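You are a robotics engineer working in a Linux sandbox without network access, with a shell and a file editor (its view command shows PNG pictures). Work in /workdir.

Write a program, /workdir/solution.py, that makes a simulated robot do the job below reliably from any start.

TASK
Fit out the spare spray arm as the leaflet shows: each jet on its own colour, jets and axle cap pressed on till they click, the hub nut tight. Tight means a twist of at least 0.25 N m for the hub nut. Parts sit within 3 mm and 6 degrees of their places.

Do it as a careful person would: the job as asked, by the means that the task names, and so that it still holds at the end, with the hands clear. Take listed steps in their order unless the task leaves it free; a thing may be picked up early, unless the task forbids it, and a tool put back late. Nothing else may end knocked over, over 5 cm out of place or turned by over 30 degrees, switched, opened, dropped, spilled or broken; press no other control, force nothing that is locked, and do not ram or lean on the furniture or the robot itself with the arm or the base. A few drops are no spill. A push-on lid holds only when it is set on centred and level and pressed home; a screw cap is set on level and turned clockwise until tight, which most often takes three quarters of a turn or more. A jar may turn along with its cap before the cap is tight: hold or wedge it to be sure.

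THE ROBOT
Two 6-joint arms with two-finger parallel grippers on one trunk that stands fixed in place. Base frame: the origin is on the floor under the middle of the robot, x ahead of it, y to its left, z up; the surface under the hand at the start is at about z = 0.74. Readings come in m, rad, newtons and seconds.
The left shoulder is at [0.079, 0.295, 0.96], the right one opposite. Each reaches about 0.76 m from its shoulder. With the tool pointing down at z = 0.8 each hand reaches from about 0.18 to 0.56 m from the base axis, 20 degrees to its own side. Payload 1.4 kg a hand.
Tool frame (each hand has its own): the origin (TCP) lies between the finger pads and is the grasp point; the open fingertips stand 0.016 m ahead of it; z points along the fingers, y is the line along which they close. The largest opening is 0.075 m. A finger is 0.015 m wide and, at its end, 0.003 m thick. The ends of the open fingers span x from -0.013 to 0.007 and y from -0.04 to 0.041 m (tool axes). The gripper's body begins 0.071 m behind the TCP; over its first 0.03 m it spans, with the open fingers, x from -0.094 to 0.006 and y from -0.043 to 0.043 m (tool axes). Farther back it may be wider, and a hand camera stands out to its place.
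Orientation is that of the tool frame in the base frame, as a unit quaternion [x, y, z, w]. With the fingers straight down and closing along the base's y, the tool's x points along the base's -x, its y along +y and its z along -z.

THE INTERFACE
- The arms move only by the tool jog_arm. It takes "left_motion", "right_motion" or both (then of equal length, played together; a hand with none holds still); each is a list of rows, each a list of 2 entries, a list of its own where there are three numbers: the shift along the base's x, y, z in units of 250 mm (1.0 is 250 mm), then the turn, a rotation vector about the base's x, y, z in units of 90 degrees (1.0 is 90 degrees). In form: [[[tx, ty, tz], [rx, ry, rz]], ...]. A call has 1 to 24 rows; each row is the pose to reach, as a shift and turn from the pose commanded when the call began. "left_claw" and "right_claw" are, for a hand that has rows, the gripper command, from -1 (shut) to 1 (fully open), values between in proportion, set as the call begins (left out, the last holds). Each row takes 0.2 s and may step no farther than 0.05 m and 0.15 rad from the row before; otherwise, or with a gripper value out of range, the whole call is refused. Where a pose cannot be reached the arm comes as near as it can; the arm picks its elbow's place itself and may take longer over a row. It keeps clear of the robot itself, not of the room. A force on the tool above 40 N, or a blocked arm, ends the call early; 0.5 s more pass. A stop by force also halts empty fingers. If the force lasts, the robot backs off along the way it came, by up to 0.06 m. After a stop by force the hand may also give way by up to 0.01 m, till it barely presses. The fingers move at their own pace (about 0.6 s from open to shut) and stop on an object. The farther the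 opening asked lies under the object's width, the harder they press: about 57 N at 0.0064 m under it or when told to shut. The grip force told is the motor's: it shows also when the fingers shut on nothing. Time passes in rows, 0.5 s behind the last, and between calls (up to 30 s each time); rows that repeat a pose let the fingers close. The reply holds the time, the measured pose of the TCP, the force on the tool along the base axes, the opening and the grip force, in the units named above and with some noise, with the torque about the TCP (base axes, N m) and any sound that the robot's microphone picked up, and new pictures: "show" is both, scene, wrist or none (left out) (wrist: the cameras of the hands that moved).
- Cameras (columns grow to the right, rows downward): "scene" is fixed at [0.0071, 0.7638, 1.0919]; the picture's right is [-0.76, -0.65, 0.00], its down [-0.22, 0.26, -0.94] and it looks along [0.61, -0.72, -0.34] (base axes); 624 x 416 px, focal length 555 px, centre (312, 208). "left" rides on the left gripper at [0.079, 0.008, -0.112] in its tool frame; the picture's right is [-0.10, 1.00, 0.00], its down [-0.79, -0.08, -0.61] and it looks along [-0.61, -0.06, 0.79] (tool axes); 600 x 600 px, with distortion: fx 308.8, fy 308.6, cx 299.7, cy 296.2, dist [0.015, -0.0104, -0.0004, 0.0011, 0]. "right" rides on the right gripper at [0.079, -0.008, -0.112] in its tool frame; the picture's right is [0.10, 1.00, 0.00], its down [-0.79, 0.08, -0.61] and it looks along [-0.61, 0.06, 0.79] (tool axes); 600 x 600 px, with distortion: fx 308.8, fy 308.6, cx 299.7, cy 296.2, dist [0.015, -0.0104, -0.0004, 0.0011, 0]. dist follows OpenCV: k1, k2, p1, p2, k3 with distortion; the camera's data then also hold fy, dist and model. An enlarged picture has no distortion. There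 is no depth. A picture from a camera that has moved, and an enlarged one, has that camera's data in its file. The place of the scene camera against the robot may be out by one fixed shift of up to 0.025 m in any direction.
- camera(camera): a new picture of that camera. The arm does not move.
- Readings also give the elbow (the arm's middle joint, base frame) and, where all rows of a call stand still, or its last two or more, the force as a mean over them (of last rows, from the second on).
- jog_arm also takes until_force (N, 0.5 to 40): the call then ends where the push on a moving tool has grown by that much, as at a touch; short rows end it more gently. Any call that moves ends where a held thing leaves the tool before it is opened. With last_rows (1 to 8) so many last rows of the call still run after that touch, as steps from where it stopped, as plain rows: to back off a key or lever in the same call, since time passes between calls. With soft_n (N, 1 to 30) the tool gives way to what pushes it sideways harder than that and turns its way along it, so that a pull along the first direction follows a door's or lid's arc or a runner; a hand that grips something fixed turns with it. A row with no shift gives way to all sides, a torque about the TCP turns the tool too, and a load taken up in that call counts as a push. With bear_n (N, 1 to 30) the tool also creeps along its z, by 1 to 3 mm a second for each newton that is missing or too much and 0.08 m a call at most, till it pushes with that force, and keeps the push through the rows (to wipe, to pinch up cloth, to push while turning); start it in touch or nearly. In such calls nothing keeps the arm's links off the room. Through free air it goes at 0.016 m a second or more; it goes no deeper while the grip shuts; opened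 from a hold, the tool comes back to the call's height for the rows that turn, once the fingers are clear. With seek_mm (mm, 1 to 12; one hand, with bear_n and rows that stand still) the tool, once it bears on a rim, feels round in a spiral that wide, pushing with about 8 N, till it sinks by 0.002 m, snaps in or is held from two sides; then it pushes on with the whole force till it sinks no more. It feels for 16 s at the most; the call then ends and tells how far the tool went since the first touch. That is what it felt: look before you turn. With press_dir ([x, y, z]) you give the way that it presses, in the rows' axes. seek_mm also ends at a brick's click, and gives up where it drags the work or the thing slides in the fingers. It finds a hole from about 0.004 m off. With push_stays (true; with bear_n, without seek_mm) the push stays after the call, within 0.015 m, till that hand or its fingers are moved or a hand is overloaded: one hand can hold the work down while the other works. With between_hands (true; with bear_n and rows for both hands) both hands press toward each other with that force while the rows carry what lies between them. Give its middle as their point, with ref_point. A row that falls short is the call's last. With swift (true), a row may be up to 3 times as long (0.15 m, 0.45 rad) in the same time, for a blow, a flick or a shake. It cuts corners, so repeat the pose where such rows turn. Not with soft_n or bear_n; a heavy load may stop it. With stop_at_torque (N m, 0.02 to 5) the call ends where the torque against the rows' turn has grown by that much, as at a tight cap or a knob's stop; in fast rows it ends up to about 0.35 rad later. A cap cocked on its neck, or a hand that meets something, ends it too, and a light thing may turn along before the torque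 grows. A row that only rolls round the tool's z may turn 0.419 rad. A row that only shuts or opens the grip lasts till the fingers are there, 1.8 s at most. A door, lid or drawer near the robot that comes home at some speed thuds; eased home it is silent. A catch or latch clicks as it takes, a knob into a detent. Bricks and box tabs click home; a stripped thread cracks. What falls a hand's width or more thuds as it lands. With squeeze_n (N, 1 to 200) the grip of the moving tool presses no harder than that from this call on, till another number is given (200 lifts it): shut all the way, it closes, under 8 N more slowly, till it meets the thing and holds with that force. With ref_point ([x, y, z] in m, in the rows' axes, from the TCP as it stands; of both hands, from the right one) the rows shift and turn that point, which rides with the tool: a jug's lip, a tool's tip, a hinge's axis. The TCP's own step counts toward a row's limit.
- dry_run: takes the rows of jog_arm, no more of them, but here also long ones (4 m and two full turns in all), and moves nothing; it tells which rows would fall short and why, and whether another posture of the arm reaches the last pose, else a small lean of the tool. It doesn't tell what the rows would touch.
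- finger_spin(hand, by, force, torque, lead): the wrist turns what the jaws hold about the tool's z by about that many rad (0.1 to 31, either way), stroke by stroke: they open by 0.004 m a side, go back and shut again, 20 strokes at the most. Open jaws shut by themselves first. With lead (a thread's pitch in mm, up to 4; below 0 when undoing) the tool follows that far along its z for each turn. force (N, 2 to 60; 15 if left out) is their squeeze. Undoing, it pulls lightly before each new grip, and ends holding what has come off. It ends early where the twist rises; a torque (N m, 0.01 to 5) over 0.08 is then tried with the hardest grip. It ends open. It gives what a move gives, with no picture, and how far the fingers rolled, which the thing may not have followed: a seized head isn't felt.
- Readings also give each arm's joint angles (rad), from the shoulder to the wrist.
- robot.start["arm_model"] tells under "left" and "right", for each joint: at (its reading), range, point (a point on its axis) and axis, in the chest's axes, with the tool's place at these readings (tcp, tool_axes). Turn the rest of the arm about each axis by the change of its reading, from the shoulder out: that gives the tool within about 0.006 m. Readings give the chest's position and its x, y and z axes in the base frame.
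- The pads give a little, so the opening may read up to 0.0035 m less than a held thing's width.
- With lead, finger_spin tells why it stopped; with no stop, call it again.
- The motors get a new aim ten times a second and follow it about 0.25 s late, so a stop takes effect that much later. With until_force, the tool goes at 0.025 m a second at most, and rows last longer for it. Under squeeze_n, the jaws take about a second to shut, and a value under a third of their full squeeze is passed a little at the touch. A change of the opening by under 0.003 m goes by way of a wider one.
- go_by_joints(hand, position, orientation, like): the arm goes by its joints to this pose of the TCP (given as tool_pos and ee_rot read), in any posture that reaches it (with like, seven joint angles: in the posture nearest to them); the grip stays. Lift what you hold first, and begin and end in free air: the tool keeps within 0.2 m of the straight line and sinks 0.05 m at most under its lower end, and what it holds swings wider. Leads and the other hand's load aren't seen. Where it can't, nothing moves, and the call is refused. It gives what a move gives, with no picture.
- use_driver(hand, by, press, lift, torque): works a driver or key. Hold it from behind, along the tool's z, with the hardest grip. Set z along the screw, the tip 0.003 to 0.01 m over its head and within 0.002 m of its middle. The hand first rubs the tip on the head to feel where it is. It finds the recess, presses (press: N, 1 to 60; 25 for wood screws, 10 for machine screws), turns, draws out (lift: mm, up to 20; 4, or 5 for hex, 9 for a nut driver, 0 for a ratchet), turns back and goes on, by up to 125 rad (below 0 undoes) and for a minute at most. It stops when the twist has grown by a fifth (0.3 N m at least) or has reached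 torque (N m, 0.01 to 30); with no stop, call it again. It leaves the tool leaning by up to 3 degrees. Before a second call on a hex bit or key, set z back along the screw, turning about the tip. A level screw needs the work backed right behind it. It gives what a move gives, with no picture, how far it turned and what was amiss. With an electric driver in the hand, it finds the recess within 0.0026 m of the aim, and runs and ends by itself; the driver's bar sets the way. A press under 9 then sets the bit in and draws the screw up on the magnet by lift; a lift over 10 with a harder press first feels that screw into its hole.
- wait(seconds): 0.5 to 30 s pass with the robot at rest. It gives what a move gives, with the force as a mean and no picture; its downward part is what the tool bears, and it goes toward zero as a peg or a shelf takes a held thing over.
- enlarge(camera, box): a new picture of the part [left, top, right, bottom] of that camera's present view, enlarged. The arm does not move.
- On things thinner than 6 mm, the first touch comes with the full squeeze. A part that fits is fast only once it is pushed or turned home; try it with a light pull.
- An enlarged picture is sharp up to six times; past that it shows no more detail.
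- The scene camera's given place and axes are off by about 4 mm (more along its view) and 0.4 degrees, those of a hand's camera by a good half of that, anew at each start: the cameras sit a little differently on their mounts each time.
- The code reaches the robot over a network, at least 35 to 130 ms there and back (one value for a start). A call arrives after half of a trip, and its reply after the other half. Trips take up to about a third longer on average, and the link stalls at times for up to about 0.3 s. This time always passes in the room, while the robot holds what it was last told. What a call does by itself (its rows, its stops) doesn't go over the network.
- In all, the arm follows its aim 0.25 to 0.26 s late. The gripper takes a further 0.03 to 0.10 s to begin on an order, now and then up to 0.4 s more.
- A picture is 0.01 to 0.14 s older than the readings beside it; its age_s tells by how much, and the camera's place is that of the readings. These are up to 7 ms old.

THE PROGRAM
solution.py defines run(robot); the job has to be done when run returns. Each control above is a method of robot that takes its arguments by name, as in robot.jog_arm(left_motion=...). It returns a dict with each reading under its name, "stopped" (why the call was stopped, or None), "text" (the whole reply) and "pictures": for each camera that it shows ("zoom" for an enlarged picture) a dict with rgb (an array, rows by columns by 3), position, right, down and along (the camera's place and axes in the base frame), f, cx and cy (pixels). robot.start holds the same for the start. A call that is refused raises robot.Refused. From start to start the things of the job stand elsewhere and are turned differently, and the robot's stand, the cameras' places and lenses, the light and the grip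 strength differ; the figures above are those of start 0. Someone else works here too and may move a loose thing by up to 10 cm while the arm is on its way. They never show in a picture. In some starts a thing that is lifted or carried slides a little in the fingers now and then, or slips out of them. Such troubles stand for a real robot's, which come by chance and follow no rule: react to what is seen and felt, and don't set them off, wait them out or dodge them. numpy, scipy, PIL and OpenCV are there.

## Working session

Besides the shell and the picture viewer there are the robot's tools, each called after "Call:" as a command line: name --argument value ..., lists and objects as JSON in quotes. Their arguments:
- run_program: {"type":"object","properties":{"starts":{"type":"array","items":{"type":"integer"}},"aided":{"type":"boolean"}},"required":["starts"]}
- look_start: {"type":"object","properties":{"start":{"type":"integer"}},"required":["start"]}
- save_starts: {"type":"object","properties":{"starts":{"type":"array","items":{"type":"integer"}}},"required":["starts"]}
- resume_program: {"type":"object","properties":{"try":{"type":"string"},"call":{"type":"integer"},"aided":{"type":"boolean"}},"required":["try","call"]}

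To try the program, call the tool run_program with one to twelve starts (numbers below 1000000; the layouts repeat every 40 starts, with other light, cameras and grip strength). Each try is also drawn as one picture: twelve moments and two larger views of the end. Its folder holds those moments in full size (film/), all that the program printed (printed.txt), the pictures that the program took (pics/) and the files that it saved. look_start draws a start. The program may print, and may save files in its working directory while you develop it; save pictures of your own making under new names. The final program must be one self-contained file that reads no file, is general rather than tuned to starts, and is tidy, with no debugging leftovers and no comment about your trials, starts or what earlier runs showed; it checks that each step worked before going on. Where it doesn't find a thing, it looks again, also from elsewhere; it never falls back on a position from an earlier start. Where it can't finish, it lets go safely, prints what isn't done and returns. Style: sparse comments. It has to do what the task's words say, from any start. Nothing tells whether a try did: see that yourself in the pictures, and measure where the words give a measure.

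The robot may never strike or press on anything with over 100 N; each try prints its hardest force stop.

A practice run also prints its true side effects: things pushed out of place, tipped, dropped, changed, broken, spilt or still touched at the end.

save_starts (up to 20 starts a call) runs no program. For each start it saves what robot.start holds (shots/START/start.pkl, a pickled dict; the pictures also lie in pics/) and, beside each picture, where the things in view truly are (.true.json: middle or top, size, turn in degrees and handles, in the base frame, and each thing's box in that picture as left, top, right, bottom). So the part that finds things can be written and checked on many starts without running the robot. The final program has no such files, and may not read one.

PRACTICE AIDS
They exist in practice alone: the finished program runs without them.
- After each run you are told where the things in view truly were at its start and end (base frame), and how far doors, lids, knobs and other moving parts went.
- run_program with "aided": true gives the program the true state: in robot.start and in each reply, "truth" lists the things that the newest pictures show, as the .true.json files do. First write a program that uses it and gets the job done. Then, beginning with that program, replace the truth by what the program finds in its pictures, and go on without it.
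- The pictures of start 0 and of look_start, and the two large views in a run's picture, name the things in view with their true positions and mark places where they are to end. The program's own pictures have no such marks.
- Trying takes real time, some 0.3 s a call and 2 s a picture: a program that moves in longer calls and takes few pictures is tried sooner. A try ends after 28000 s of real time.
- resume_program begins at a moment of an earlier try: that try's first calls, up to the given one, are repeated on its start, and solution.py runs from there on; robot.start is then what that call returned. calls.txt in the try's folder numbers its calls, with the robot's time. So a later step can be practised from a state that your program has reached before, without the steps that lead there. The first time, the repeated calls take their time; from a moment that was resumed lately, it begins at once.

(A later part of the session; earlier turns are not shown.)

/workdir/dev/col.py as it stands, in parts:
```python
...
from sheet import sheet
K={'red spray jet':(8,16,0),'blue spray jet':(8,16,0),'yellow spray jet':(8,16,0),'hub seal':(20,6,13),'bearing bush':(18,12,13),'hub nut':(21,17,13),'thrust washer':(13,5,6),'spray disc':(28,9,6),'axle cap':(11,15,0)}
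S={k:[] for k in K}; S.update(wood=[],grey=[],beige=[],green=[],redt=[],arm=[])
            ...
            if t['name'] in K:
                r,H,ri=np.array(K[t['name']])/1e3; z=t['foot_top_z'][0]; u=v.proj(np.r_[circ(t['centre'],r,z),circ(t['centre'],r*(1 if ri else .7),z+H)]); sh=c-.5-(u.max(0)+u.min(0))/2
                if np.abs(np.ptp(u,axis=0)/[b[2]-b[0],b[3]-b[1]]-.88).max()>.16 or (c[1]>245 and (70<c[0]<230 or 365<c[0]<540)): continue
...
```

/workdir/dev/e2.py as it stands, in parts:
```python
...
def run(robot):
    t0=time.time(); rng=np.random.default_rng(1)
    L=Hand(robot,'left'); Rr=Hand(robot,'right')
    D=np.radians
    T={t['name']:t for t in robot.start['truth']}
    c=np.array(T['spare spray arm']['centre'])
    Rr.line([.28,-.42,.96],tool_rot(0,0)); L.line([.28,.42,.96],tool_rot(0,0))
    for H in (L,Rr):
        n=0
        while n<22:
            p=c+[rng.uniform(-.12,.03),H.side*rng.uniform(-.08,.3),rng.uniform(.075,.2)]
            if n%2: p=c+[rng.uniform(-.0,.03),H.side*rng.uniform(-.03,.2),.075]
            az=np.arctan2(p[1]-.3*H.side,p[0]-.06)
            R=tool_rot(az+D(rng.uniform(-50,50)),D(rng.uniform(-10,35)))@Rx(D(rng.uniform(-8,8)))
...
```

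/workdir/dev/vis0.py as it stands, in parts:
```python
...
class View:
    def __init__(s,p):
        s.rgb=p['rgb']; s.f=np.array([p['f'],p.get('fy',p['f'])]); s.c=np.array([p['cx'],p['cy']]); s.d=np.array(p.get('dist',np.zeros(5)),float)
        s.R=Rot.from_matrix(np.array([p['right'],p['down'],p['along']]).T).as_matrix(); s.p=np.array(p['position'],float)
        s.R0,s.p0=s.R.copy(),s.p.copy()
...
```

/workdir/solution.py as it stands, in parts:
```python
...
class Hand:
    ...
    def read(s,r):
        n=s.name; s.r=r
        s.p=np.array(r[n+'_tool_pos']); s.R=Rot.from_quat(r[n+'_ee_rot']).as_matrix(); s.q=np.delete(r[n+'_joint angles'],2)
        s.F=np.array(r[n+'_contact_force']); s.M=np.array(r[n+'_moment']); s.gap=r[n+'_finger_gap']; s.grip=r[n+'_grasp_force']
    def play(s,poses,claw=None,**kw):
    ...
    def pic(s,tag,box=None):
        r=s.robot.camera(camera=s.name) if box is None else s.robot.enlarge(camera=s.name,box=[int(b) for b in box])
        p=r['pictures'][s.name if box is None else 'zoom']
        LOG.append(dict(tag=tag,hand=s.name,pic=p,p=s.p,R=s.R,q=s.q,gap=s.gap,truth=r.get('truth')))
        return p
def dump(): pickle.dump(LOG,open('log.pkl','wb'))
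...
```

View /tmp/s.png

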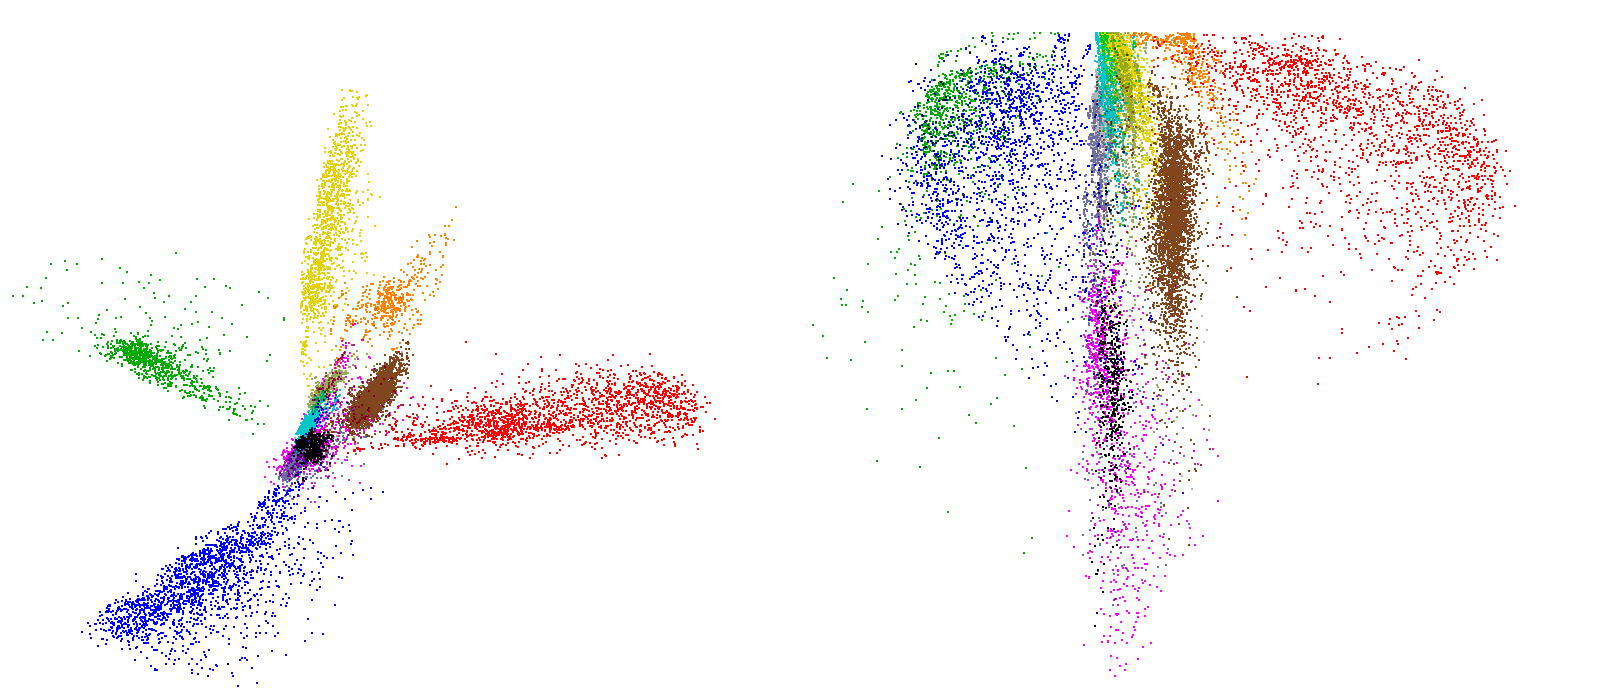

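```bash
cd /workdir; mkdir -p src; cat > src/a_geometry.py <<'E'
"""Fits out the spare spray arm in the leaflet's order, guided by the hand cameras."""
import cv2
import numpy as np
from scipy.ndimage import gaussian_filter1d
from scipy.spatial.transform import Rotation

MM = 1e-3
DEG = np.pi / 180
UP = np.array([0.0, 0.0, 1.0])
TABLE = 0.74
norm = np.linalg.norm


def turn(vector):
    return cv2.Rodrigues(np.asarray(vector, float))[0]


def turn_of(matrix):
    return Rotation.from_matrix(matrix).as_rotvec()


def about_z(angle):
    return turn([0, 0, angle])


def unit(v):
    return v / np.maximum(norm(v, axis=-1, keepdims=True), 1e-12)


def wrap(angle):
    return (angle + np.pi) % (2 * np.pi) - np.pi


def angle_between(a, b):
    return np.arctan2(norm(np.cross(a, b)), a @ b)


def swing(a, b):
    """The shortest rotation that takes direction a to direction b."""
    return turn(unit(np.cross(a, b)) * angle_between(a, b))


def grid(*axes):
    return np.stack(np.meshgrid(*axes, indexing="ij"), -1).reshape(-1, len(axes))


# ---------------------------------------------------------------- kinematics

UPPER_ARM, FOREARM, WRIST, ELBOW_BEND = 0.264, 0.2522, 0.074, 0.2402
TOOL = np.array([0.044, 0.0, 0.1663])
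JOINT_RANGE = np.array([[-2.583, 3.019], [-1.536, 2.059], [0.035, 3.054],
                        [-1.536, 1.536], [0.035, 3.107], [-2.059, 2.059]])


def shoulder(side):
    return np.array([0.06, 0.3 * side, 0.96])


def tool_rotation(yaw, lean=0.0):
    """Fingers down, then swung forward by lean about the level line along which they close."""
    return about_z(yaw) @ turn([0, np.pi - lean, 0])


def yaw_and_lean(rot):
    yaw = np.arctan2(-rot[0, 1], rot[1, 1])
    return yaw, np.arctan2(rot[:, 2] @ about_z(yaw)[:, 0], -rot[2, 2])


def bearing(pos, side):
    d = pos - shoulder(side)
    return np.arctan2(d[1], d[0])


def forward(q, side):
    pitches = np.array([q[1], q[1] + q[2] - ELBOW_BEND, q[1] + q[2] + q[3]])
    links = np.array([UPPER_ARM, FOREARM, WRIST])
    base = about_z(-side * q[0])
    rot = (base @ turn([0, pitches[2], 0]) @ turn([side * (np.pi / 2 - q[4]), 0, 0])
           @ about_z(-side * q[5]))
    wrist = base @ [0.02 + links @ np.sin(pitches), 0, links @ np.cos(pitches)]
    return shoulder(side) + wrist + rot @ TOOL, rot


def inverse(pos, rot, side):
    """Joint angles for a tool pose; beyond reach the elbow comes out straight."""
    w = pos - rot @ TOOL - shoulder(side)
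    heading = np.arctan2(w[1], w[0])
    m = about_z(-heading) @ rot
    pitch = np.arctan2(m[0, 2], m[2, 2]) % (2 * np.pi)
    out = np.hypot(w[0], w[1]) - 0.02 - WRIST * np.sin(pitch)
    up = w[2] - WRIST * np.cos(pitch)
    c = np.clip((out**2 + up**2 - UPPER_ARM**2 - FOREARM**2) / (2 * UPPER_ARM * FOREARM), -1, 1)
    elbow = np.arccos(c)
    lift = np.arctan2(out, up) - np.arctan2(FOREARM * np.sin(elbow), UPPER_ARM + FOREARM * c)
    return np.array([-side * heading, lift, elbow + ELBOW_BEND, pitch - lift - elbow - ELBOW_BEND,
                     np.pi / 2 + side * np.arcsin(m[1, 2]), -side * np.arctan2(m[1, 0], m[1, 1])])


def gravity_load(q):
    """Rough gravity torques on the three pitch joints."""
    upper = UPPER_ARM * np.sin(q[1])
    fore = FOREARM * np.sin(q[1] + q[2] - ELBOW_BEND)
    hand = 0.12 * np.sin(q[1] + q[2] + q[3])
    return 9.8 * np.array([2.65 * upper + 1.6 * fore + hand, 1.6 * fore + hand, hand])


# An arm's errors: six joint offsets, its mount's turn and shift, and the sag of three joints.
ERROR_MEAN = np.array([0] * 12 + [0.8, 2.5, 5]) * 1e-3
ERROR_SPREAD = np.array([15, 12, 15, 40, 40, 50, 8, 12, 3, 12, 8, 5, 0.6, 3, 5]) * 1e-3
BACKLASH = np.array([1.2, 1.2, 1.5, 2.5, 2.5, 2.5]) * 1e-3


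def joint_errors(q, errors):
    return errors[:6] + np.r_[0, errors[12:] * gravity_load(q), 0, 0]


def true_pose(pos, rot, side, errors):
    q = inverse(pos, rot, side)
    p, r = forward(q + joint_errors(q, errors), side)
    p += pos - forward(q, side)[0]
    mount = turn(errors[6:9])
    return shoulder(side) + errors[9:12] + mount @ (p - shoulder(side)), mount @ r


def motor_pose(pos, rot, side, errors):
    p, r = pos, rot
    for _ in range(4):
        got, got_rot = true_pose(p, r, side, errors)
        p, r = p + pos - got, rot @ got_rot.T @ r
    return p, r


def within_reach(pos, rot, side, spare=0.004):
    """Whether a motor pose keeps off the joint stops and off the arm's full stretch."""
    q = inverse(pos, rot, side)
    span = np.sqrt(UPPER_ARM**2 + FOREARM**2 + 2 * UPPER_ARM * FOREARM * np.cos(q[2] - ELBOW_BEND))
    return bool(span < UPPER_ARM + FOREARM - spare
                and np.all(q > JOINT_RANGE[:, 0] + 0.04) and np.all(q < JOINT_RANGE[:, 1] - 0.04))


E
cat > src/b_vision.py <<'E'
# ---------------------------------------------------------------- shapes

# Outlines (radius, height in mm) run up the outside, over the top and down into the bore.
JET = [(8, 0), (8, 10.5), (6.9, 13.2), (5.1, 16), (2, 16), (2, 12)]
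OUTLINES = {name: np.array(outline) * MM for name, outline in {
    "red jet": JET, "blue jet": JET, "yellow jet": JET,
    "seal": [(18.7, 0), (20, 1.5), (20, 4.5), (18.7, 6), (13.5, 6), (12.2, 4.5), (12.2, 0)],
    "bush": [(22, 0), (22, 2.2), (17.4, 2.2), (17.4, 12), (12.4, 12), (12.4, 0)],
    "nut": [(20.8, 0), (20.8, 16), (19.8, 17), (12.4, 17), (12.4, 0)],
    "washer": [(13, 0), (13, 4.8), (5.4, 4.8), (5.4, 0)],
    "disc": [(28, 0), (28, 8.9), (20, 11.5), (10, 13.7), (5.5, 14), (5.5, 0)],
    "cap": [(11, 0), (11, 11.2), (9.1, 15), (0, 15)],
}.items()}

# The spray arm in its own frame: origin under the hub, y along it toward the end with four stubs.
STUBS = np.array([(0, 195), (3, 155), (-4, 115), (6, 72), (-6, -60), (5, -97), (0, -197.5)]) * MM
STUB_KINDS = [c + " jet" for c in ("red", "blue", "yellow", "blue", "yellow", "blue", "red")]
AXLE = np.array([0, -150]) * MM
DECK, STUB_TOP, HUB_TOP, AXLE_TOP = 16 * MM, 26.2 * MM, 53.2 * MM, 47 * MM
RING_RADIUS, DOT_RADIUS, MOUTH_RADIUS = 10 * MM, 1.8 * MM, 7.8 * MM

FINGER = np.array([(-39.1, 0.9, -24.1), (-7.7, 0, 15.9), (5.2, 0, 15.9), (6.4, 2.3, 15.9),
                   (6.6, 7, -11.8), (7, 20.3, -44.6)]) * MM

TINTS = {"red jet": (1, -0.5, -0.5), "blue jet": (-0.7, -0.3, 1), "yellow jet": (0.5, 0.5, -1),
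         "dark": (-0.33, -0.33, -0.33)}


def radius_of(kind):
    return OUTLINES[kind][:, 0].max()


def height_of(kind):
    return OUTLINES[kind][:, 1].max()


def circle(radius, z, angles):
    """Points and tangents of a level circle; angles may be a count."""
    if np.isscalar(angles):
        angles = np.arange(angles) * 2 * np.pi / angles
    c, s = np.cos(angles), np.sin(angles)
    return np.c_[radius * c, radius * s, z + 0 * c], np.c_[-s, c, 0 * c]


def visible_edges(kind, eye):
    """Points and tangents of a part's silhouette and creases as seen from eye, in its own frame."""
    outline = OUTLINES[kind]
    far, heading = np.hypot(eye[0], eye[1]), np.arctan2(eye[1], eye[0])
    faces = np.diff(outline, axis=0)

    def facing(i, angles):
        return (faces[i, 1] * (far * np.cos(angles) - outline[i, 0])
                > faces[i, 0] * (eye[2] - outline[i, 1]))

    edges = []
    for i, ((r, z), (dr, dz)) in enumerate(zip(outline, faces)):
        count = int(np.clip(64 * r / radius_of(kind), 12, 64))
        angles = (np.arange(count) + 0.5) * 2 * np.pi / count
        below = facing(i - 1, angles) if i else np.full(count, eye[2] < 0)
        above = facing(i, angles)
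        sharp = i == 0 or unit(faces[i]) @ unit(faces[i - 1]) < 0.65
        edges.append(circle(r, z, heading + angles[(below ^ above) | (below & sharp)]))
        graze = (r + dr * (eye[2] - z) / dz) / far if dz > 2 * MM else 1
        if abs(graze) < 1:
            steps = max(1, int(10 * dz / radius_of(kind)))
            t = (np.arange(steps)[:, None] + 0.5) / steps
            for a in heading + np.arccos(graze), heading - np.arccos(graze):
                along = about_z(a) @ [dr, 0, dz]
                edges.append((about_z(a) @ [r, 0, z] + t * along, unit(along) + 0 * t))
    points, tangents = (np.vstack(e) for e in zip(*edges))
    rays = points[:, None] + unit(eye - points)[:, None] * np.arange(1, 40)[:, None] * MM
    r = np.hypot(rays[..., 0], rays[..., 1])
    roof = outline[outline[:, 0].argmax():][::-1]
    radii = roof[:, 0] + np.arange(len(roof)) * 1e-7
    top = np.minimum(*[np.interp(r + e, radii, roof[:, 1], left=-1, right=-1) for e in (-3e-4, 3e-4)])
    seen = ~((rays[..., 2] < top - 3e-4) & (rays[..., 2] > 3e-4)).any(1)
    return points[seen], tangents[seen]


def hull_points(kind, pos, axis):
    points = np.vstack([circle(r, z, 20)[0] for r, z in OUTLINES[kind][:-1]])
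    return points @ swing(UP, axis).T + pos


# ---------------------------------------------------------------- pictures

class View:
    """A hand camera's picture together with the pose of the tool that took it."""

    def __init__(self, picture, tool, mount, gap):
        self.rgb = picture["rgb"].astype(np.float32)
        self.size = np.array(self.rgb.shape[1::-1])
        self.focal = np.array([picture["f"], picture.get("fy", picture["f"])])
        self.centre = np.array([picture["cx"], picture["cy"]])
        self.dist = np.array(picture.get("dist", np.zeros(5)), float)
        self.gap = gap
        self.mount = mount
        self.set_tool(tool)
        self.hidden = np.zeros(self.rgb.shape[:2], np.uint8)
        root = np.array([(-94, 0, -68), (10, 0, -68), (10, 34, -58)]) * MM
        for sign in 1, -1:
            for piece in FINGER[:5], np.vstack([FINGER[[0, 4, 5]], root]):
                self.hide((piece + [0, gap / 2, 0]) * [1, sign, 1] @ tool[1].T + tool[0], 1.5 * MM)
        self.hide(grid([-0.096, 0.012], [-0.045, 0.045], [-0.064, -0.14]) @ tool[1].T + tool[0], MM)

    def set_tool(self, tool):
        self.tool = tool
        self.pos, self.rot = tool[0] + tool[1] @ self.mount[0], tool[1] @ self.mount[1]

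    def depth(self, points):
        return (points - self.pos) @ self.rot[:, 2]

    def scale(self, points):
        """Pixels per metre."""
        return self.focal[0] / np.maximum(self.depth(points), 0.01)

    def project(self, points):
        c = (points - self.pos) @ self.rot
        z = np.maximum(c[..., 2], 0.005)
        x, y = c[..., 0] / z, c[..., 1] / z
        r = np.minimum(x * x + y * y, 2.5)
        k1, k2, p1, p2, k3 = self.dist
        gain = 1 + r * (k1 + r * (k2 + r * k3)) + 2 * (p1 * y + p2 * x).clip(-0.1, 0.1)
        return np.stack([x * gain + p2 * r, y * gain + p1 * r], -1) * self.focal + self.centre

    def on_level(self, pixels, z):
        lens = np.array([[self.focal[0], 0, self.centre[0]], [0, self.focal[1], self.centre[1]], [0, 0, 1]])
        flat = cv2.undistortPoints(np.asarray(pixels, float).reshape(-1, 1, 2), lens, self.dist)[:, 0]
        rays = np.c_[flat, np.ones(len(flat))] @ self.rot.T
        return self.pos + rays * ((z - self.pos[2]) / np.minimum(rays[:, 2:], -1e-3))

    def hide(self, points, margin):
        hull = cv2.convexHull(np.round(self.project(points)).astype(np.int32))
        cv2.fillConvexPoly(self.hidden, hull, 1)
        cv2.polylines(self.hidden, [hull], True, 1, 1 + int(2 * margin * self.scale(points.mean(0))))

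    def shows(self, pixels):
        inside = ((pixels > 2) & (pixels < self.size - 3)).all(-1)
        at = np.clip(np.round(pixels), 0, self.size - 1).astype(int)
        return inside & (self.hidden[at[..., 1], at[..., 0]] == 0)

    def sample(self, pixels):
        at = np.clip(pixels, -9, 9999).astype(np.float32).reshape(-1, *pixels.shape[-2:])
        got = cv2.remap(self.rgb, at, None, cv2.INTER_LINEAR, borderMode=cv2.BORDER_REPLICATE)
        return got.reshape(*pixels.shape[:-1], 3)

    def edge_normals(self, points, tangents):
        pixels = self.project(points)
        along = unit(self.project(points + 1e-4 * tangents) - pixels)
        return pixels, np.c_[-along[:, 1], along[:, 0]]

    def contrast(self, inner, outer, tints):
        """Edge strength, about 1 for a faint edge; with tints, the drop of that tint outward."""
        if tints is None:
            return norm(inner - outer, axis=-1) / (0.25 * np.sqrt((inner + outer).sum(-1) + 120))
        return ((inner - outer) * tints[:, None]).sum(-1) / 10

    def best_shift(self, points, tangents, tints, reach):
        """The shift in pixels, within reach, that lays the edges best on the picture, and its score."""
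        pixels, normals = self.edge_normals(points, tangents)
        step = max(1.0, reach / 12)
        shifts = grid(*[np.arange(-reach, reach + 0.1, step)] * 2)
        at = pixels[:, None] + shifts
        side = normals[:, None] * step
        strength = self.contrast(self.sample(at - side), self.sample(at + side), tints)
        score = (np.sqrt(strength.clip(0, 6)) * self.shows(at)).mean(0)
        best = (score * (1 - 0.08 * (norm(shifts, axis=1) / reach) ** 2)).argmax()
        return shifts[best], score[best]

    def edge_offsets(self, pixels, normals, tints, reach):
        """How far along each normal the best edge lies, and its strength."""
        steps = np.arange(-reach - 2.5, reach + 2.51, 0.5)
        strip = gaussian_filter1d(self.sample(pixels[:, None] + steps[:, None] * normals[:, None]), 1, axis=1)
        strength = self.contrast(strip[:, 3:-5], strip[:, 5:-3], tints)
        steps = steps[4:-4]
        mid, before, after = strength[:, 1:-1], strength[:, :-2], strength[:, 2:]
        peaks = np.where((mid > before) & (mid >= after), mid, 0)
        pick = np.arange(len(pixels)), (peaks / (1 + (steps[1:-1] / reach) ** 2)).argmax(1)
        bend = np.minimum(before[pick] - 2 * mid[pick] + after[pick], -1e-6)
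        return steps[1:-1][pick[1]] + np.clip(0.25 * (before[pick] - after[pick]) / bend, -1, 1), peaks[pick]


class Fit:
    """A rigid model laid on the edges of a view; spread is the doubt in its turn and position."""

    def __init__(self, view, model, pos, rot, spread, reaches, start=None, blur=0.35):
        prior = np.diag(1 / np.square(spread))
        self.pos, self.rot = start or (pos, rot)
        for reach in reaches:
            points, tangents, tints = model((view.pos - self.pos) @ self.rot)
            self.points = points @ self.rot.T + self.pos
            pixels, normals = view.edge_normals(self.points, tangents @ self.rot.T)
            offsets, strength = view.edge_offsets(pixels, normals, tints, reach)
            self.shown = view.shows(pixels)
            trust = np.clip(strength - 0.5, 0, 1) * self.shown
            slope = np.stack([((view.project(self.points + e) - pixels) * normals).sum(1)
                              for e in np.eye(3) * 1e-5], 1) * 1e5
            jacobian = np.c_[np.cross(self.points - self.pos, slope), slope]
            away = np.r_[turn_of(self.rot @ rot.T), self.pos - pos]
            width, misfit = max(blur, reach / 4), offsets
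            for _ in range(5):
                weights = trust / (1 + (misfit / width) ** 2) / (3 * width) ** 2
                self.covariance = np.linalg.inv(jacobian.T * weights @ jacobian + prior)
                step = self.covariance @ (jacobian.T @ (weights * offsets) - prior @ away)
                misfit = offsets - jacobian @ step
            self.pos, self.rot = self.pos + step[3:], turn(step[:3]) @ self.rot
        self.agrees = (trust > 0.3) & (np.abs(misfit) < 2.2 * width)
        self.support = self.agrees.sum() / max(self.shown.sum(), 1)


def fit_part(view, kind, pos, axis, doubt, spread):
    """Looks for a part within doubt of pos, across the line of sight."""
    rot = swing(UP, axis)
    scale = view.scale(pos)
    points, tangents = visible_edges(kind, (view.pos - pos) @ rot)
    sight = unit(pos - view.pos)
    depths = np.linspace(-doubt, doubt, 1 + 2 * int(doubt * scale * radius_of(kind) / view.depth(pos) / 1.5))
    trials = []
    for at in pos + sight * (depths - depths.mean())[:, None]:
        shift, score = view.best_shift(points @ rot.T + at, tangents @ rot.T, None, max(2, doubt * scale))
        trials.append((score, at + view.rot[:, :2] @ shift / scale))
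    start = max(trials, key=lambda t: t[0])[1]
    fine = max(1.5, 0.45 * MM * scale)
    return Fit(view, lambda eye: (*visible_edges(kind, eye), None), pos, rot, spread,
               (2.5 * fine, 1.6 * fine, fine, fine), (start, rot))


def arm_edges(eye, covered):
    """The coloured rings, the dots on the bare stubs and the hub's dark mouth."""
    edges = [(*circle(MOUTH_RADIUS, HUB_TOP, 40), "dark")]
    for i, (xy, kind) in enumerate(zip(STUBS, STUB_KINDS)):
        toward = np.arctan2(eye[1] - xy[1], eye[0] - xy[0])
        arc = 1.7 if i in covered else 2.1
        points, tangents = circle(RING_RADIUS, DECK, toward + np.linspace(-arc, arc, 28))
        edges.append((points + np.r_[xy, 0], tangents, kind))
        if i not in covered:
            points, tangents = circle(DOT_RADIUS, STUB_TOP, 12)
            edges.append((points + np.r_[xy, 0], tangents, "dark"))
    return (np.vstack([e[0] for e in edges]), np.vstack([e[1] for e in edges]),
            np.vstack([np.tile(TINTS[e[2]], (len(e[0]), 1)) for e in edges]))


def fit_arm(view, pos, rot, covered, tilt_doubt):
    """The spray arm near a known pose, or None."""
    points, tangents, tints = arm_edges((view.pos - pos) @ rot, covered)
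    points, tangents = points @ rot.T + pos, tangents @ rot.T
    shown = view.shows(view.project(points))
    if shown.sum() < 45:
        return None
    scale = np.median(view.scale(points[shown]))
    shift, _ = view.best_shift(points[shown], tangents[shown], tints[shown], max(4, 6 * MM * scale))
    fit = Fit(view, lambda eye: arm_edges(eye, covered), pos, rot, [tilt_doubt] * 2 + [0.06] + [0.02] * 3,
              (6, 5, 4, 2.5, 1.5, 1.5), (pos + view.rot[:, :2] @ shift / scale, rot))
    return fit if fit.agrees.sum() >= 40 and fit.support > 0.5 else None


def camera_shift(views):
    """How far a hand camera sits off its given place, from the outline of the open fingers."""
    points, tangents = [], []
    for sign in 1, -1:
        corners = (FINGER + [0, views[0].gap / 2, 0]) * [1, sign, 1]
        for a, b, count in zip(corners, corners[1:], (14, 5, 2, 10, 12)):
            t = (np.arange(count)[:, None] + 1) / (count + 1)
            points.append(a + t * (b - a))
            tangents.append(unit(b - a) + 0 * t)
    points, tangents = np.vstack(points), np.vstack(tangents)
    found = []
    for view in views:
        pos, rot = view.tool
        hidden, view.hidden = view.hidden, 0 * view.hidden
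        trials = []
        for at in pos + view.rot[:, 2] * np.arange(-10, 11, 2)[:, None] * MM:
            shift, score = view.best_shift(points @ rot.T + at, tangents @ rot.T, None, 12)
            trials.append((score, at + view.rot[:, :2] @ shift / view.scale(at)))
        start = max(trials, key=lambda t: t[0])[1]
        fit = Fit(view, lambda eye: (points, tangents, None), pos, rot, [1e-5] * 3 + [0.004] * 3,
                  (4, 2.5, 1.5, 1.5), (start, rot))
        found.append((pos - fit.pos) @ rot)
        view.hidden = hidden
    return np.median(found, axis=0)


def ramp(values, zero, one):
    return np.clip((values - zero) / (one - zero), 0, 1)


def likeness(rgb, kind):
    """How well colours suit a kind of thing, from 0 to 1."""
    logs = np.log(rgb + 8)
    red, yellow, light = logs[..., 0] - logs[..., 1], logs[..., 1] - logs[..., 2], logs.max(-1)
    if kind == "red jet":
        return ramp(red - yellow, 0.28, 0.5) * ramp(red, 0.5, 0.7)
    if kind == "blue jet":
        return ramp(-yellow - red, 0.35, 0.7) * ramp(-yellow, 0.1, 0.3)
    if kind == "yellow jet":
        return ramp(yellow - red, 0.35, 0.55) * ramp(yellow - 2.2 * red, 0, 0.2) * ramp(red, -0.2, -0.1)
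    if kind == "washer":
        return ramp(yellow, 0.5, 0.65) * ramp(red - 0.3 * yellow, -0.02, 0.1) * ramp(light, 4.3, 4.8)
    if kind == "disc":
        return ramp(-red, 0.2, 0.45) * ramp(yellow, 0, 0.2)
    if kind == "bush":
        return ramp(red, 0.24, 0.14) * ramp(yellow, -0.03, 0.04) * ramp(yellow, 0.45, 0.3) * ramp(light, 4.6, 5.1)
    if kind == "wood":
        return ramp(red, 0.2, 0.3) * ramp(red - yellow, 0.45, 0.3) * ramp(red - yellow, -0.15, -0.05)
    grey = ramp(np.abs(red), 0.26, 0.14) * ramp(np.abs(yellow), 0.32, 0.2)
    if kind == "nut":
        return grey * ramp(light, 5.35, 5.1)
    if kind in ("seal", "cap"):
        return grey * ramp(light, 4.7, 4.2)
    return grey


def spot_arm(view):
    """A rough pose of the spray arm from the pattern of its coloured rings, or None."""
    grey = likeness(view.rgb, "grey")
    spots = []
    for kind in sorted(set(STUB_KINDS)):
        mask = ((likeness(view.rgb, kind) > 0.15) & (view.hidden == 0)).astype(np.uint8)
        for x, y, w, h, _ in cv2.connectedComponentsWithStats(cv2.dilate(mask, np.ones((5, 5))))[2][1:]:
            at = view.on_level([x + w / 2 - 0.5, y + h / 2 - 0.5], TABLE + DECK)[0]
            if 0.01 < (max(w, h) - 4) / view.scale(at) < 0.045 and grey[y:y + h, x:x + w].mean() > 0.3:
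                spots.append((kind, complex(at[0], at[1])))
    if len(spots) < 3:
        return None
    places = np.array([s[1] for s in spots])
    suits = np.array([[s[0] == kind for s in spots] for kind in STUB_KINDS])
    model = STUBS[:, 0] + 1j * STUBS[:, 1]
    pairs = np.argwhere(suits)
    best = 2.4, None, None
    for i, a in pairs:
        for j, b in pairs[pairs[:, 0] > i]:
            gain = (places[a] - places[b]) / (model[i] - model[j])
            if 0.82 < abs(gain) < 1.2:
                origin = places[a] - gain * model[i]
                misses = np.where(suits, np.abs((origin + gain * model)[:, None] - places), 1).min(1)
                score = np.maximum(0, 1 - (misses / 0.012) ** 2).sum() - 2 * abs(abs(gain) - 1)
                best = max(best, (score, origin, gain), key=lambda t: t[0])
    _, origin, gain = best
    if gain is None:
        return None
    hub = view.pos + (np.array([origin.real, origin.imag, TABLE + DECK]) - view.pos) / abs(gain)
    return hub - DECK * UP, about_z(np.angle(gain))


E
cat > src/c_hand.py <<'E'
# ---------------------------------------------------------------- arms

class Setback(Exception):
    """A step did not work out."""


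class Calibration:
    """Kalman filter over the errors of both robot arms and the spray arm's place on the table."""

    def __init__(self):
        self.state = np.r_[ERROR_MEAN, ERROR_MEAN, 0.5, 0, 0]
        self.covariance = np.diag(np.r_[ERROR_SPREAD, ERROR_SPREAD, 1, 1, 3] ** 2)

    @staticmethod
    def span(side):
        return slice(0, 15) if side > 0 else slice(15, 30)

    def errors(self, side):
        return self.state[self.span(side)]

    def arm_pose(self, state=None):
        x, y, yaw = (self.state if state is None else state)[30:]
        return np.array([x, y, TABLE]), about_z(yaw)

    def loosen_arm(self, shift):
        self.covariance[30:, 30:] += np.diag([shift, shift, 4 * shift]) ** 2

    def update(self, side, reading, view, fit):
        """Takes in a sighting of the spray arm; returns the arm's pose in the tool's frame."""
        seen_pos, seen_rot = (fit.pos - view.tool[0]) @ view.tool[1], view.tool[1].T @ fit.rot

        def misfit(state):
            pos, rot = true_pose(*reading, side, state[self.span(side)])
            arm_pos, arm_rot = self.arm_pose(state)
            return np.r_[turn_of(rot @ seen_rot @ arm_rot.T), pos + rot @ seen_pos - arm_pos]

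        for moved in 0, 0.004, 0.1:
            self.loosen_arm(moved)
            state = self.state.copy()
            state[32] += wrap(np.arctan2(fit.rot[1, 0], fit.rot[0, 0]) - state[32])
            for _ in range(2):
                left = misfit(state)
                slope = np.stack([(misfit(state + e) - left) * 1e5 for e in np.eye(33) * 1e-5], 1)
                play = slope[:, self.span(side)][:, :6] * BACKLASH
                noise = 2 * fit.covariance + play @ play.T + np.diag([1e-3] * 3 + [3e-4] * 3) ** 2
                weight = np.linalg.inv(slope @ self.covariance @ slope.T + noise)
                surprise = left + slope @ (self.state - state)
                gain = self.covariance @ slope.T @ weight
                state = self.state - gain @ surprise
            if surprise @ weight @ surprise < 25:
                break
        keep = np.eye(33) - gain @ slope
        self.state, self.covariance = state, keep @ self.covariance @ keep.T + gain @ noise @ gain.T
        return seen_pos, seen_rot


class Hand:
    """One arm. Its poses are true ones unless they are called motor poses."""

    def __init__(self, robot, name, calibration):
        self.robot, self.name, self.calibration = robot, name, calibration
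        self.side = 1 if name == "left" else -1
        self.read(robot.start)
        self.command = self.reading
        self.camera_shift = np.zeros(3)
        self.mounts = []
        self.wide = self.view_of(robot.start["pictures"][name])

    def read(self, reply):
        def get(key):
            return np.array(reply[f"{self.name}_{key}"])

        self.reply = reply
        self.reading = get("tool_pos"), Rotation.from_quat(get("ee_rot")).as_matrix()
        self.force, self.moment = get("contact_force"), get("moment")
        self.gap = float(get("finger_gap"))

    def pose(self):
        return true_pose(*self.reading, self.side, self.calibration.errors(self.side))

    def motor(self, pos, rot):
        return motor_pose(pos, rot, self.side, self.calibration.errors(self.side))

    def reaches(self, pos, rot, spare=0.004):
        return within_reach(*self.motor(pos, rot), self.side, spare)

    def view_of(self, picture):
        pos, rot = self.reading
        axes = Rotation.from_matrix(np.array([picture[k] for k in ("right", "down", "along")]).T).as_matrix()
        self.mounts.append(np.r_[(picture["position"] - pos) @ rot, turn_of(rot.T @ axes)])
        mount = np.median(self.mounts, axis=0)
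        self.reading = pos, axes @ turn(mount[3:]).T
        return View(picture, self.pose(), (mount[:3] + self.camera_shift, turn(mount[3:])), self.gap)

    def look(self):
        self.wide = self.view_of(self.robot.camera(camera=self.name)["pictures"][self.name])
        return self.wide

    def look_closely(self, point, radius):
        self.wide.set_tool(self.pose())
        half = np.clip(radius * self.wide.scale(point), 50, 200)
        middle = np.clip(self.wide.project(point), half, self.wide.size - half)
        box = [int(v) for v in np.r_[middle - half, middle + half]]
        return self.view_of(self.robot.enlarge(camera=self.name, box=box)["pictures"]["zoom"])

    def play(self, poses, opening=None, **options):
        """Runs through motor poses; returns why it was stopped, or None."""
        if opening is not None:
            options[self.name + "_claw"] = float(np.clip(opening / 0.0375 - 1, -1, 1))
        for i in range(0, len(poses), 24):
            batch = poses[i:i + 24]
            options[self.name + "_motion"] = [
                [((p - self.command[0]) / 0.25).tolist(), (turn_of(r @ self.command[1].T) * 2 / np.pi).tolist()]
                for p, r in batch]
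            self.read(self.robot.jog_arm(**options))
            stopped = self.reply["stopped"]
            self.command = self.reading if stopped or {"bear_n", "soft_n"} & set(options) else batch[-1]
            if stopped:
                return stopped
        return None

    def glide(self, goal, step=0.03, rest=0, **options):
        """A straight move to a motor pose."""
        pos, rot = self.command
        shift, spin = goal[0] - pos, turn_of(goal[1] @ rot.T)
        count = max(1, int(np.ceil(max(norm(shift) / step, norm(spin) / 0.12))))
        poses = [(pos + shift * t, turn(spin * t) @ rot) for t in np.arange(1, count + 1) / count]
        return self.play(poses + poses[-1:] * rest, **options)

    def go(self, pos, rot, **options):
        return self.glide(self.motor(pos, rot), **options)

    def shift(self, by, **options):
        return self.glide((self.command[0] + by, self.command[1]), **options)

    def grip(self, opening, **options):
        return self.play([self.command], opening, **options)

    def settle(self, point, goal, across, along, tries=8):
        """Nudges a point of the tool's frame to goal, against the joints' stick and slip."""
        for _ in range(tries):
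            pos, rot = self.pose()
            miss = goal - pos - rot @ point
            if norm(miss[:2]) < across and abs(miss[2]) < along:
                return True
            self.shift(0.6 * np.clip(miss, -0.004, 0.004))
        return False


E
cat > dev/dbg0.py <<'E'
import pickle, time, traceback
np.set_printoptions(precision=2, suppress=True, linewidth=200)
LOGF = open('log.txt', 'w'); VIEWS = []
def log(*a): print(*a, file=LOGF, flush=True)
def mm(v): return np.round(np.asarray(v) * 1e3, 1)
_vo = Hand.view_of
def view_of(self, picture):
    v = _vo(self, picture); v.id = len(VIEWS)
    VIEWS.append(dict(pic={**picture, 'rgb': cv2.imencode('.png', picture['rgb'])[1]}, tool=v.tool, mount=v.mount, gap=v.gap, hand=self.name, reading=self.reading, clock=self.reply.get('clock')))
    return v
Hand.view_of = view_of
_pl = Hand.play
SKIP = ('clock', 'left_', 'right_', 'chest', 'left joints', 'right joints')
def play(self, poses, opening=None, **o):
    r = _pl(self, poses, opening, **o)
    extra = [l for l in self.reply['text'].split('\n') if not l.startswith(SKIP)]
    log('   ', self.name[0], self.reply['clock'], 'n', len(poses), 'true', mm(self.pose()[0]), 'lag', mm(self.reading[0] - poses[-1][0]), (turn_of(self.reading[1] @ poses[-1][1].T) / DEG).round(1), 'F', self.force, 'M', self.moment, 'gap', mm(self.gap), self.reply[self.name + '_grasp_force'], o or '', r or '', extra or '')
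    return r
Hand.play = play
E
cat > dev/e4.py <<'E'
def run(robot):
    try: go(robot)
    except Exception: log(traceback.format_exc())
    pickle.dump(VIEWS,open('views.pkl','wb'))
def go(robot):
    cal=Calibration(); L=Hand(robot,'left',cal); R=Hand(robot,'right',cal)
    TR=robot.start['truth']; T={t['name']:t for t in TR}
    c=np.array(T['spare spray arm']['centre']); covered=set()
    log(list(robot.camera(camera='left').keys()))
    R.go(np.array([.28,-.47,.96]),tool_rotation(-.6)); H=L
    def sight(first=False):
        v=H.look(); g=spot_arm(v) if first else cal.arm_pose()
        f=fit_arm(v,*g,covered,.06 if first else .02)
        if f is None: log('no arm',v.id); return None
        sp,sr=cal.update(H.side,H.reading,v,f); p,r=H.pose(); a=(p+r@sp,r@sr)
        log('arm',v.id,f.agrees.sum(),round(f.support,2),mm(f.pos),turn_of(f.rot)/DEG,'->',mm(a[0]),turn_of(a[1])/DEG,mm(cal.state[30:]))
        return a
    vs=[H.wide]
    for p in ([.4,.2,.95],[.42,.3,.9]):
        H.go(np.array(p),tool_rotation(0)); vs.append(H.look())
    H.camera_shift=camera_shift(vs); log('shift',mm(H.camera_shift),[mm(camera_shift([v])) for v in vs])
    for i,(d,yaw,lean) in enumerate((([.02,.06,.14],0,20),([.02,.03,.085],-35,25),([0,.13,.07],-10,8))):
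        H.go(c+d,tool_rotation(yaw*DEG,lean*DEG)); sight(i==0)
    def pick(kind,pos,lean,clear,width):
        rot=tool_rotation(bearing(pos,H.side) if kind!='bush' else -1.3,lean)
        xg=(-.5+5.5*min(1,lean/(35*DEG)))*MM; low=(6.4*MM-xg)*np.sin(lean)
        tip=np.array([xg,0,15.9*MM])
        H.go(pos+UP*.09,rot,opening=width+.018); H.go(pos+UP*(height_of(kind)+.012)-rot@tip,rot)
        v=H.look_closely(pos+UP*.008,radius_of(kind)+.02); f=fit_part(v,kind,pos,UP,.015,[.005]*3+[.02,.02,.002])
        log('part',kind,v.id,mm(f.pos),mm(f.pos-pos),round(f.support,2))
        goal=f.pos+UP*(clear+low)
        H.go(goal+UP*MM-rot@tip,rot,step=.008); H.settle(tip,goal,1*MM,.7*MM)
        p,r=H.pose(); held=((f.pos-p)@r*[1,0,1],unit(UP@r*[1,0,1]))
        H.grip(0); H.shift(UP*.08,step=.02)
        return held
    def place(kind,held,xy,top,lean,**push):
        a=cal.arm_pose(); tgt=a[0]+a[1]@np.r_[xy,top]; rot=tool_rotation(bearing(tgt,H.side)*.6,lean)
        H.go(tgt*[1,1,0]+UP*.84,rot); H.go(tgt+UP*.01-rot@held[0],rot)
        p,r=H.pose(); v=H.look_closely(p+r@(held[0]+held[1]*height_of(kind)/2),radius_of(kind)*1.3+.008)
        f=fit_part(v,kind,p+r@held[0],r@held[1],.004,[.05,.05,1e-4]+[.003]*3)
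        new=((f.pos-v.tool[0])@v.tool[1],f.rot[:,2]@v.tool[1]); log('held',v.id,mm(held[0]),mm(new[0]),np.cross(held[1],new[1])/DEG,round(f.support,2)); held=new
        for k in range(4):
            a=sight(); tgt=a[0]+a[1]@np.r_[xy,top+.003]; p,r=H.pose(); miss=tgt-p-r@held[0]; log('miss',mm(miss),np.cross(r@held[1],UP)/DEG)
            if k and norm(miss[:2])<.7*MM or k==3: break
            if k==0:
                rot=swing(r@held[1],UP)@r; H.go(tgt-rot@held[0],rot,step=.005)
            H.settle(held[0],tgt,.5*MM,1*MM)
        def foot():
            p,r=H.pose(); log('FOOT',kind,mm((p+r@held[0]-a[0])@a[1]-np.r_[xy,0]))
        if 'depth' in push:
            for k in range(push['depth']):
                if H.shift(-UP*.002) or H.force[2]>25 or 'click' in H.reply['text']: break
                foot()
        else:
            H.play([H.command]*push.pop('rows',10),press_dir=[0,0,-1],**push)
        foot(); sight(); H.look_closely(tgt-UP*.005,.035)
        return held,a
    def leave(w):
        H.command=H.reading; H.grip(w+.012); H.shift(UP*.05,step=.015); H.look_closely(H.pose()[0]-UP*.06,.04); H.shift(UP*.03)
        log([(t['name'],t['centre'],t['tilt']) for t in H.reply['truth'] if 'tilt' in t and abs(t['centre'][0]-c[0])<.03 and abs(t['centre'][1]-c[1])<.22])
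    def where(name,i=0):
        o=sorted([t for t in TR if t['name']==name and t['centre'][1]>c[1]],key=lambda t:t['centre'][0])[i]; return np.r_[o['centre'][:2],o['foot_top_z'][0]]+np.r_[cal.state[30:32]-c[:2],0]
    for i,kind,lean,push in ((0,'red jet',0,dict(depth=14)),(1,'blue jet',0,dict(bear_n=25,seek_mm=3)),(2,'yellow jet',25,dict(depth=14))):
        held=pick(kind,where(kind.replace(' ',' spray ')),lean*DEG,.0025,.016); place(kind,held,STUBS[i],STUB_TOP,lean*DEG,**push); leave(.016); covered.add(i)
    held=pick('seal',where('hub seal'),0,0,.04); place('seal',held,np.zeros(2),HUB_TOP,0,depth=19); leave(.04)
    held=pick('bush',where('bearing bush'),0,.004,.036); place('bush',held,np.zeros(2),HUB_TOP,0,depth=17); leave(.036)
    held=pick('nut',where('hub nut'),0,.003,.042); held,a=place('nut',held,np.zeros(2),HUB_TOP,0,bear_n=5,seek_mm=3)
    for k in range(4):
        r=robot.finger_spin(hand='left',by=4,lead=2,force=25,torque=.3); H.read(r); H.command=H.reading; log([l for l in r['text'].split('\n') if not l.startswith(('right','chest'))]); log([t for t in r['truth'] if t['name'] in('hub nut','spare spray arm')]); H.look()
    leave(.042)
E
cat src/[abc]_*.py dev/dbg0.py dev/e4.py > solution.py
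cat > /tmp/a.py <<'E'
exec(''.join(open(f'src/{n}.py').read() for n in ('a_geometry','b_vision','c_hand')))
import pickle,time
np.set_printoptions(precision=1,suppress=True,linewidth=200)
for s in (7,11):
    class Rb: start=pickle.load(open(f'shots/{s}/start.pkl','rb'))
    cal=Calibration(); Hs={n:Hand(Rb,n,cal) for n in ('left','right')}
    for H in Hs.values(): H.camera_shift=camera_shift([H.wide]); print(H.camera_shift*1e3); H.n=0
    t=time.time()
    for l in pickle.load(open(f'runs/005_start{s}/log.pkl','rb'))[::3]:
        H=Hs[l['hand']]; H.reading=l['p'],l['R']; v=H.view_of(l['pic']); g=spot_arm(v)
        f=fit_arm(v,*(cal.arm_pose() if H.n>1 else g),set(),.06) if g or H.n>1 else None
        if f: H.n+=1; print(l['hand'],g is not None,f.agrees.sum(),round(f.support,2),(f.pos-cal.arm_pose()[0])*1e3,turn_of(f.rot)/DEG); cal.update(H.side,H.reading,v,f)
        else: print('none',g is not None)
    print(cal.state*1e3,time.time()-t)
E
python3 /tmp/a.py
```

```text
[-0.5  1.5  0.3]
[ 2.  -0.6  0.9]
left True 109 1.0 [-56.   52.9 -11.3] [ 1.  -1.6  0.1]
left True 160 1.0 [ 1.1 -1.8  1.8] [-0.1 -0.8  0.5]
left True 282 0.98 [-2.1 -2.9  1.8] [-0.4  0.7 -0.1]
left True 244 0.87 [-0.4 -0.3  0.6] [-0.2  0.6  0. ]
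left True 308 0.96 [-0.3  0.3 -0.4] [-0.   0.4  0. ]
left True 296 0.93 [-0.4 -0.6 -0.4] [ 0.1 -0.  -0.3]
left True 300 0.96 [-1.2 -1.4  0.6] [-0.2  0.2 -0.4]
left True 209 0.99 [-0.7 -1.1  0.1] [-0.1  0.1 -0.4]
none False
right True 142 1.0 [ 7.   5.  -6.3] [ 0.5  1.3 -3.8]
none False
right True 254 1.0 [ 0.8  0.2 -0. ] [ 0.1  0.  -0.5]
right True 260 0.93 [-0.2 -0.1  0.6] [ 0.   0.5 -0.3]
right True 124 1.0 [-0.7  0.5  0.7] [ 0.  -0.4  0.1]
right False 69 1.0 [ 1.  -0.7  0.2] [ 0.5 -0.6  0.1]
[  0.8  -0.1   6.2  26.5 -26.5  -8.3   7.  -18.9  -0.    5.5   1.6   0.    0.9   3.4   4.9   3.9  -2.8   1.4  -5.8   4.  -61.3   0.1  -9.8   0.2  -5.5  -1.6   0.6   0.7   2.5   5.6 437.9  46.4  -4. ] 1.5907127857208252
[-0.4  1.7 -2.2]
[0.3 1.3 2.5]
left True 120 1.0 [-117.1 -124.4  -16.1] [ 2.  -1.  -4.6]
left True 160 1.0 [ 8.3  4.2 -0.6] [ 0.7 -0.3 -4.4]
left True 248 0.93 [-1.1  1.6  0.9] [ 0.1  1.3 -0.8]
left True 160 1.0 [ 1.5  0.7 -0.2] [ 0.1 -0.8 -1.3]
left False 169 0.87 [-0.3 -2.5  1.1] [-0.2  0.2 -1.4]
left True 200 1.0 [ 0.5 -0.1  0.1] [-0.1 -0.2 -1.3]
left False 104 0.99 [-0.4  0.   1.1] [ 0.7 -0.9 -1. ]
left True 159 0.98 [-1.2 -1.1 -0.8] [ 0.2 -0.  -1.4]
none True
right True 271 1.0 [ 7.1 26.4 -4. ] [ 3.9 -1.8 -2.3]
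right True 253 0.98 [1.5 0.7 1.2] [ 0.3  0.1 -1.3]
right True 296 1.0 [ 1.3 -1.5 -0. ] [-0.  -0.3 -1.4]
right True 177 0.99 [-1.1 -2.6 -0.2] [-0.3  0.6 -1.2]
right True 250 1.0 [ 0.5  0.  -0. ] [ 0.2  0.  -1.6]
right True 274 0.98 [ 1.1 -2.3 -0.3] [-0.3  0.2 -1.4]
[   4.1   -1.2   -1.    -6.9  -39.7   59.3    0.4   -6.7   -0.2   -2.6    1.4    2.     0.7    3.6    7.2   -3.5   -2.8    8.7   55.2   42.2  -19.6   -1.8   -7.6   -0.1    2.6   -1.4    0.1    0.7
    3.7    6.2  394.6 -137.   -23.5] 1.687958002090454
```

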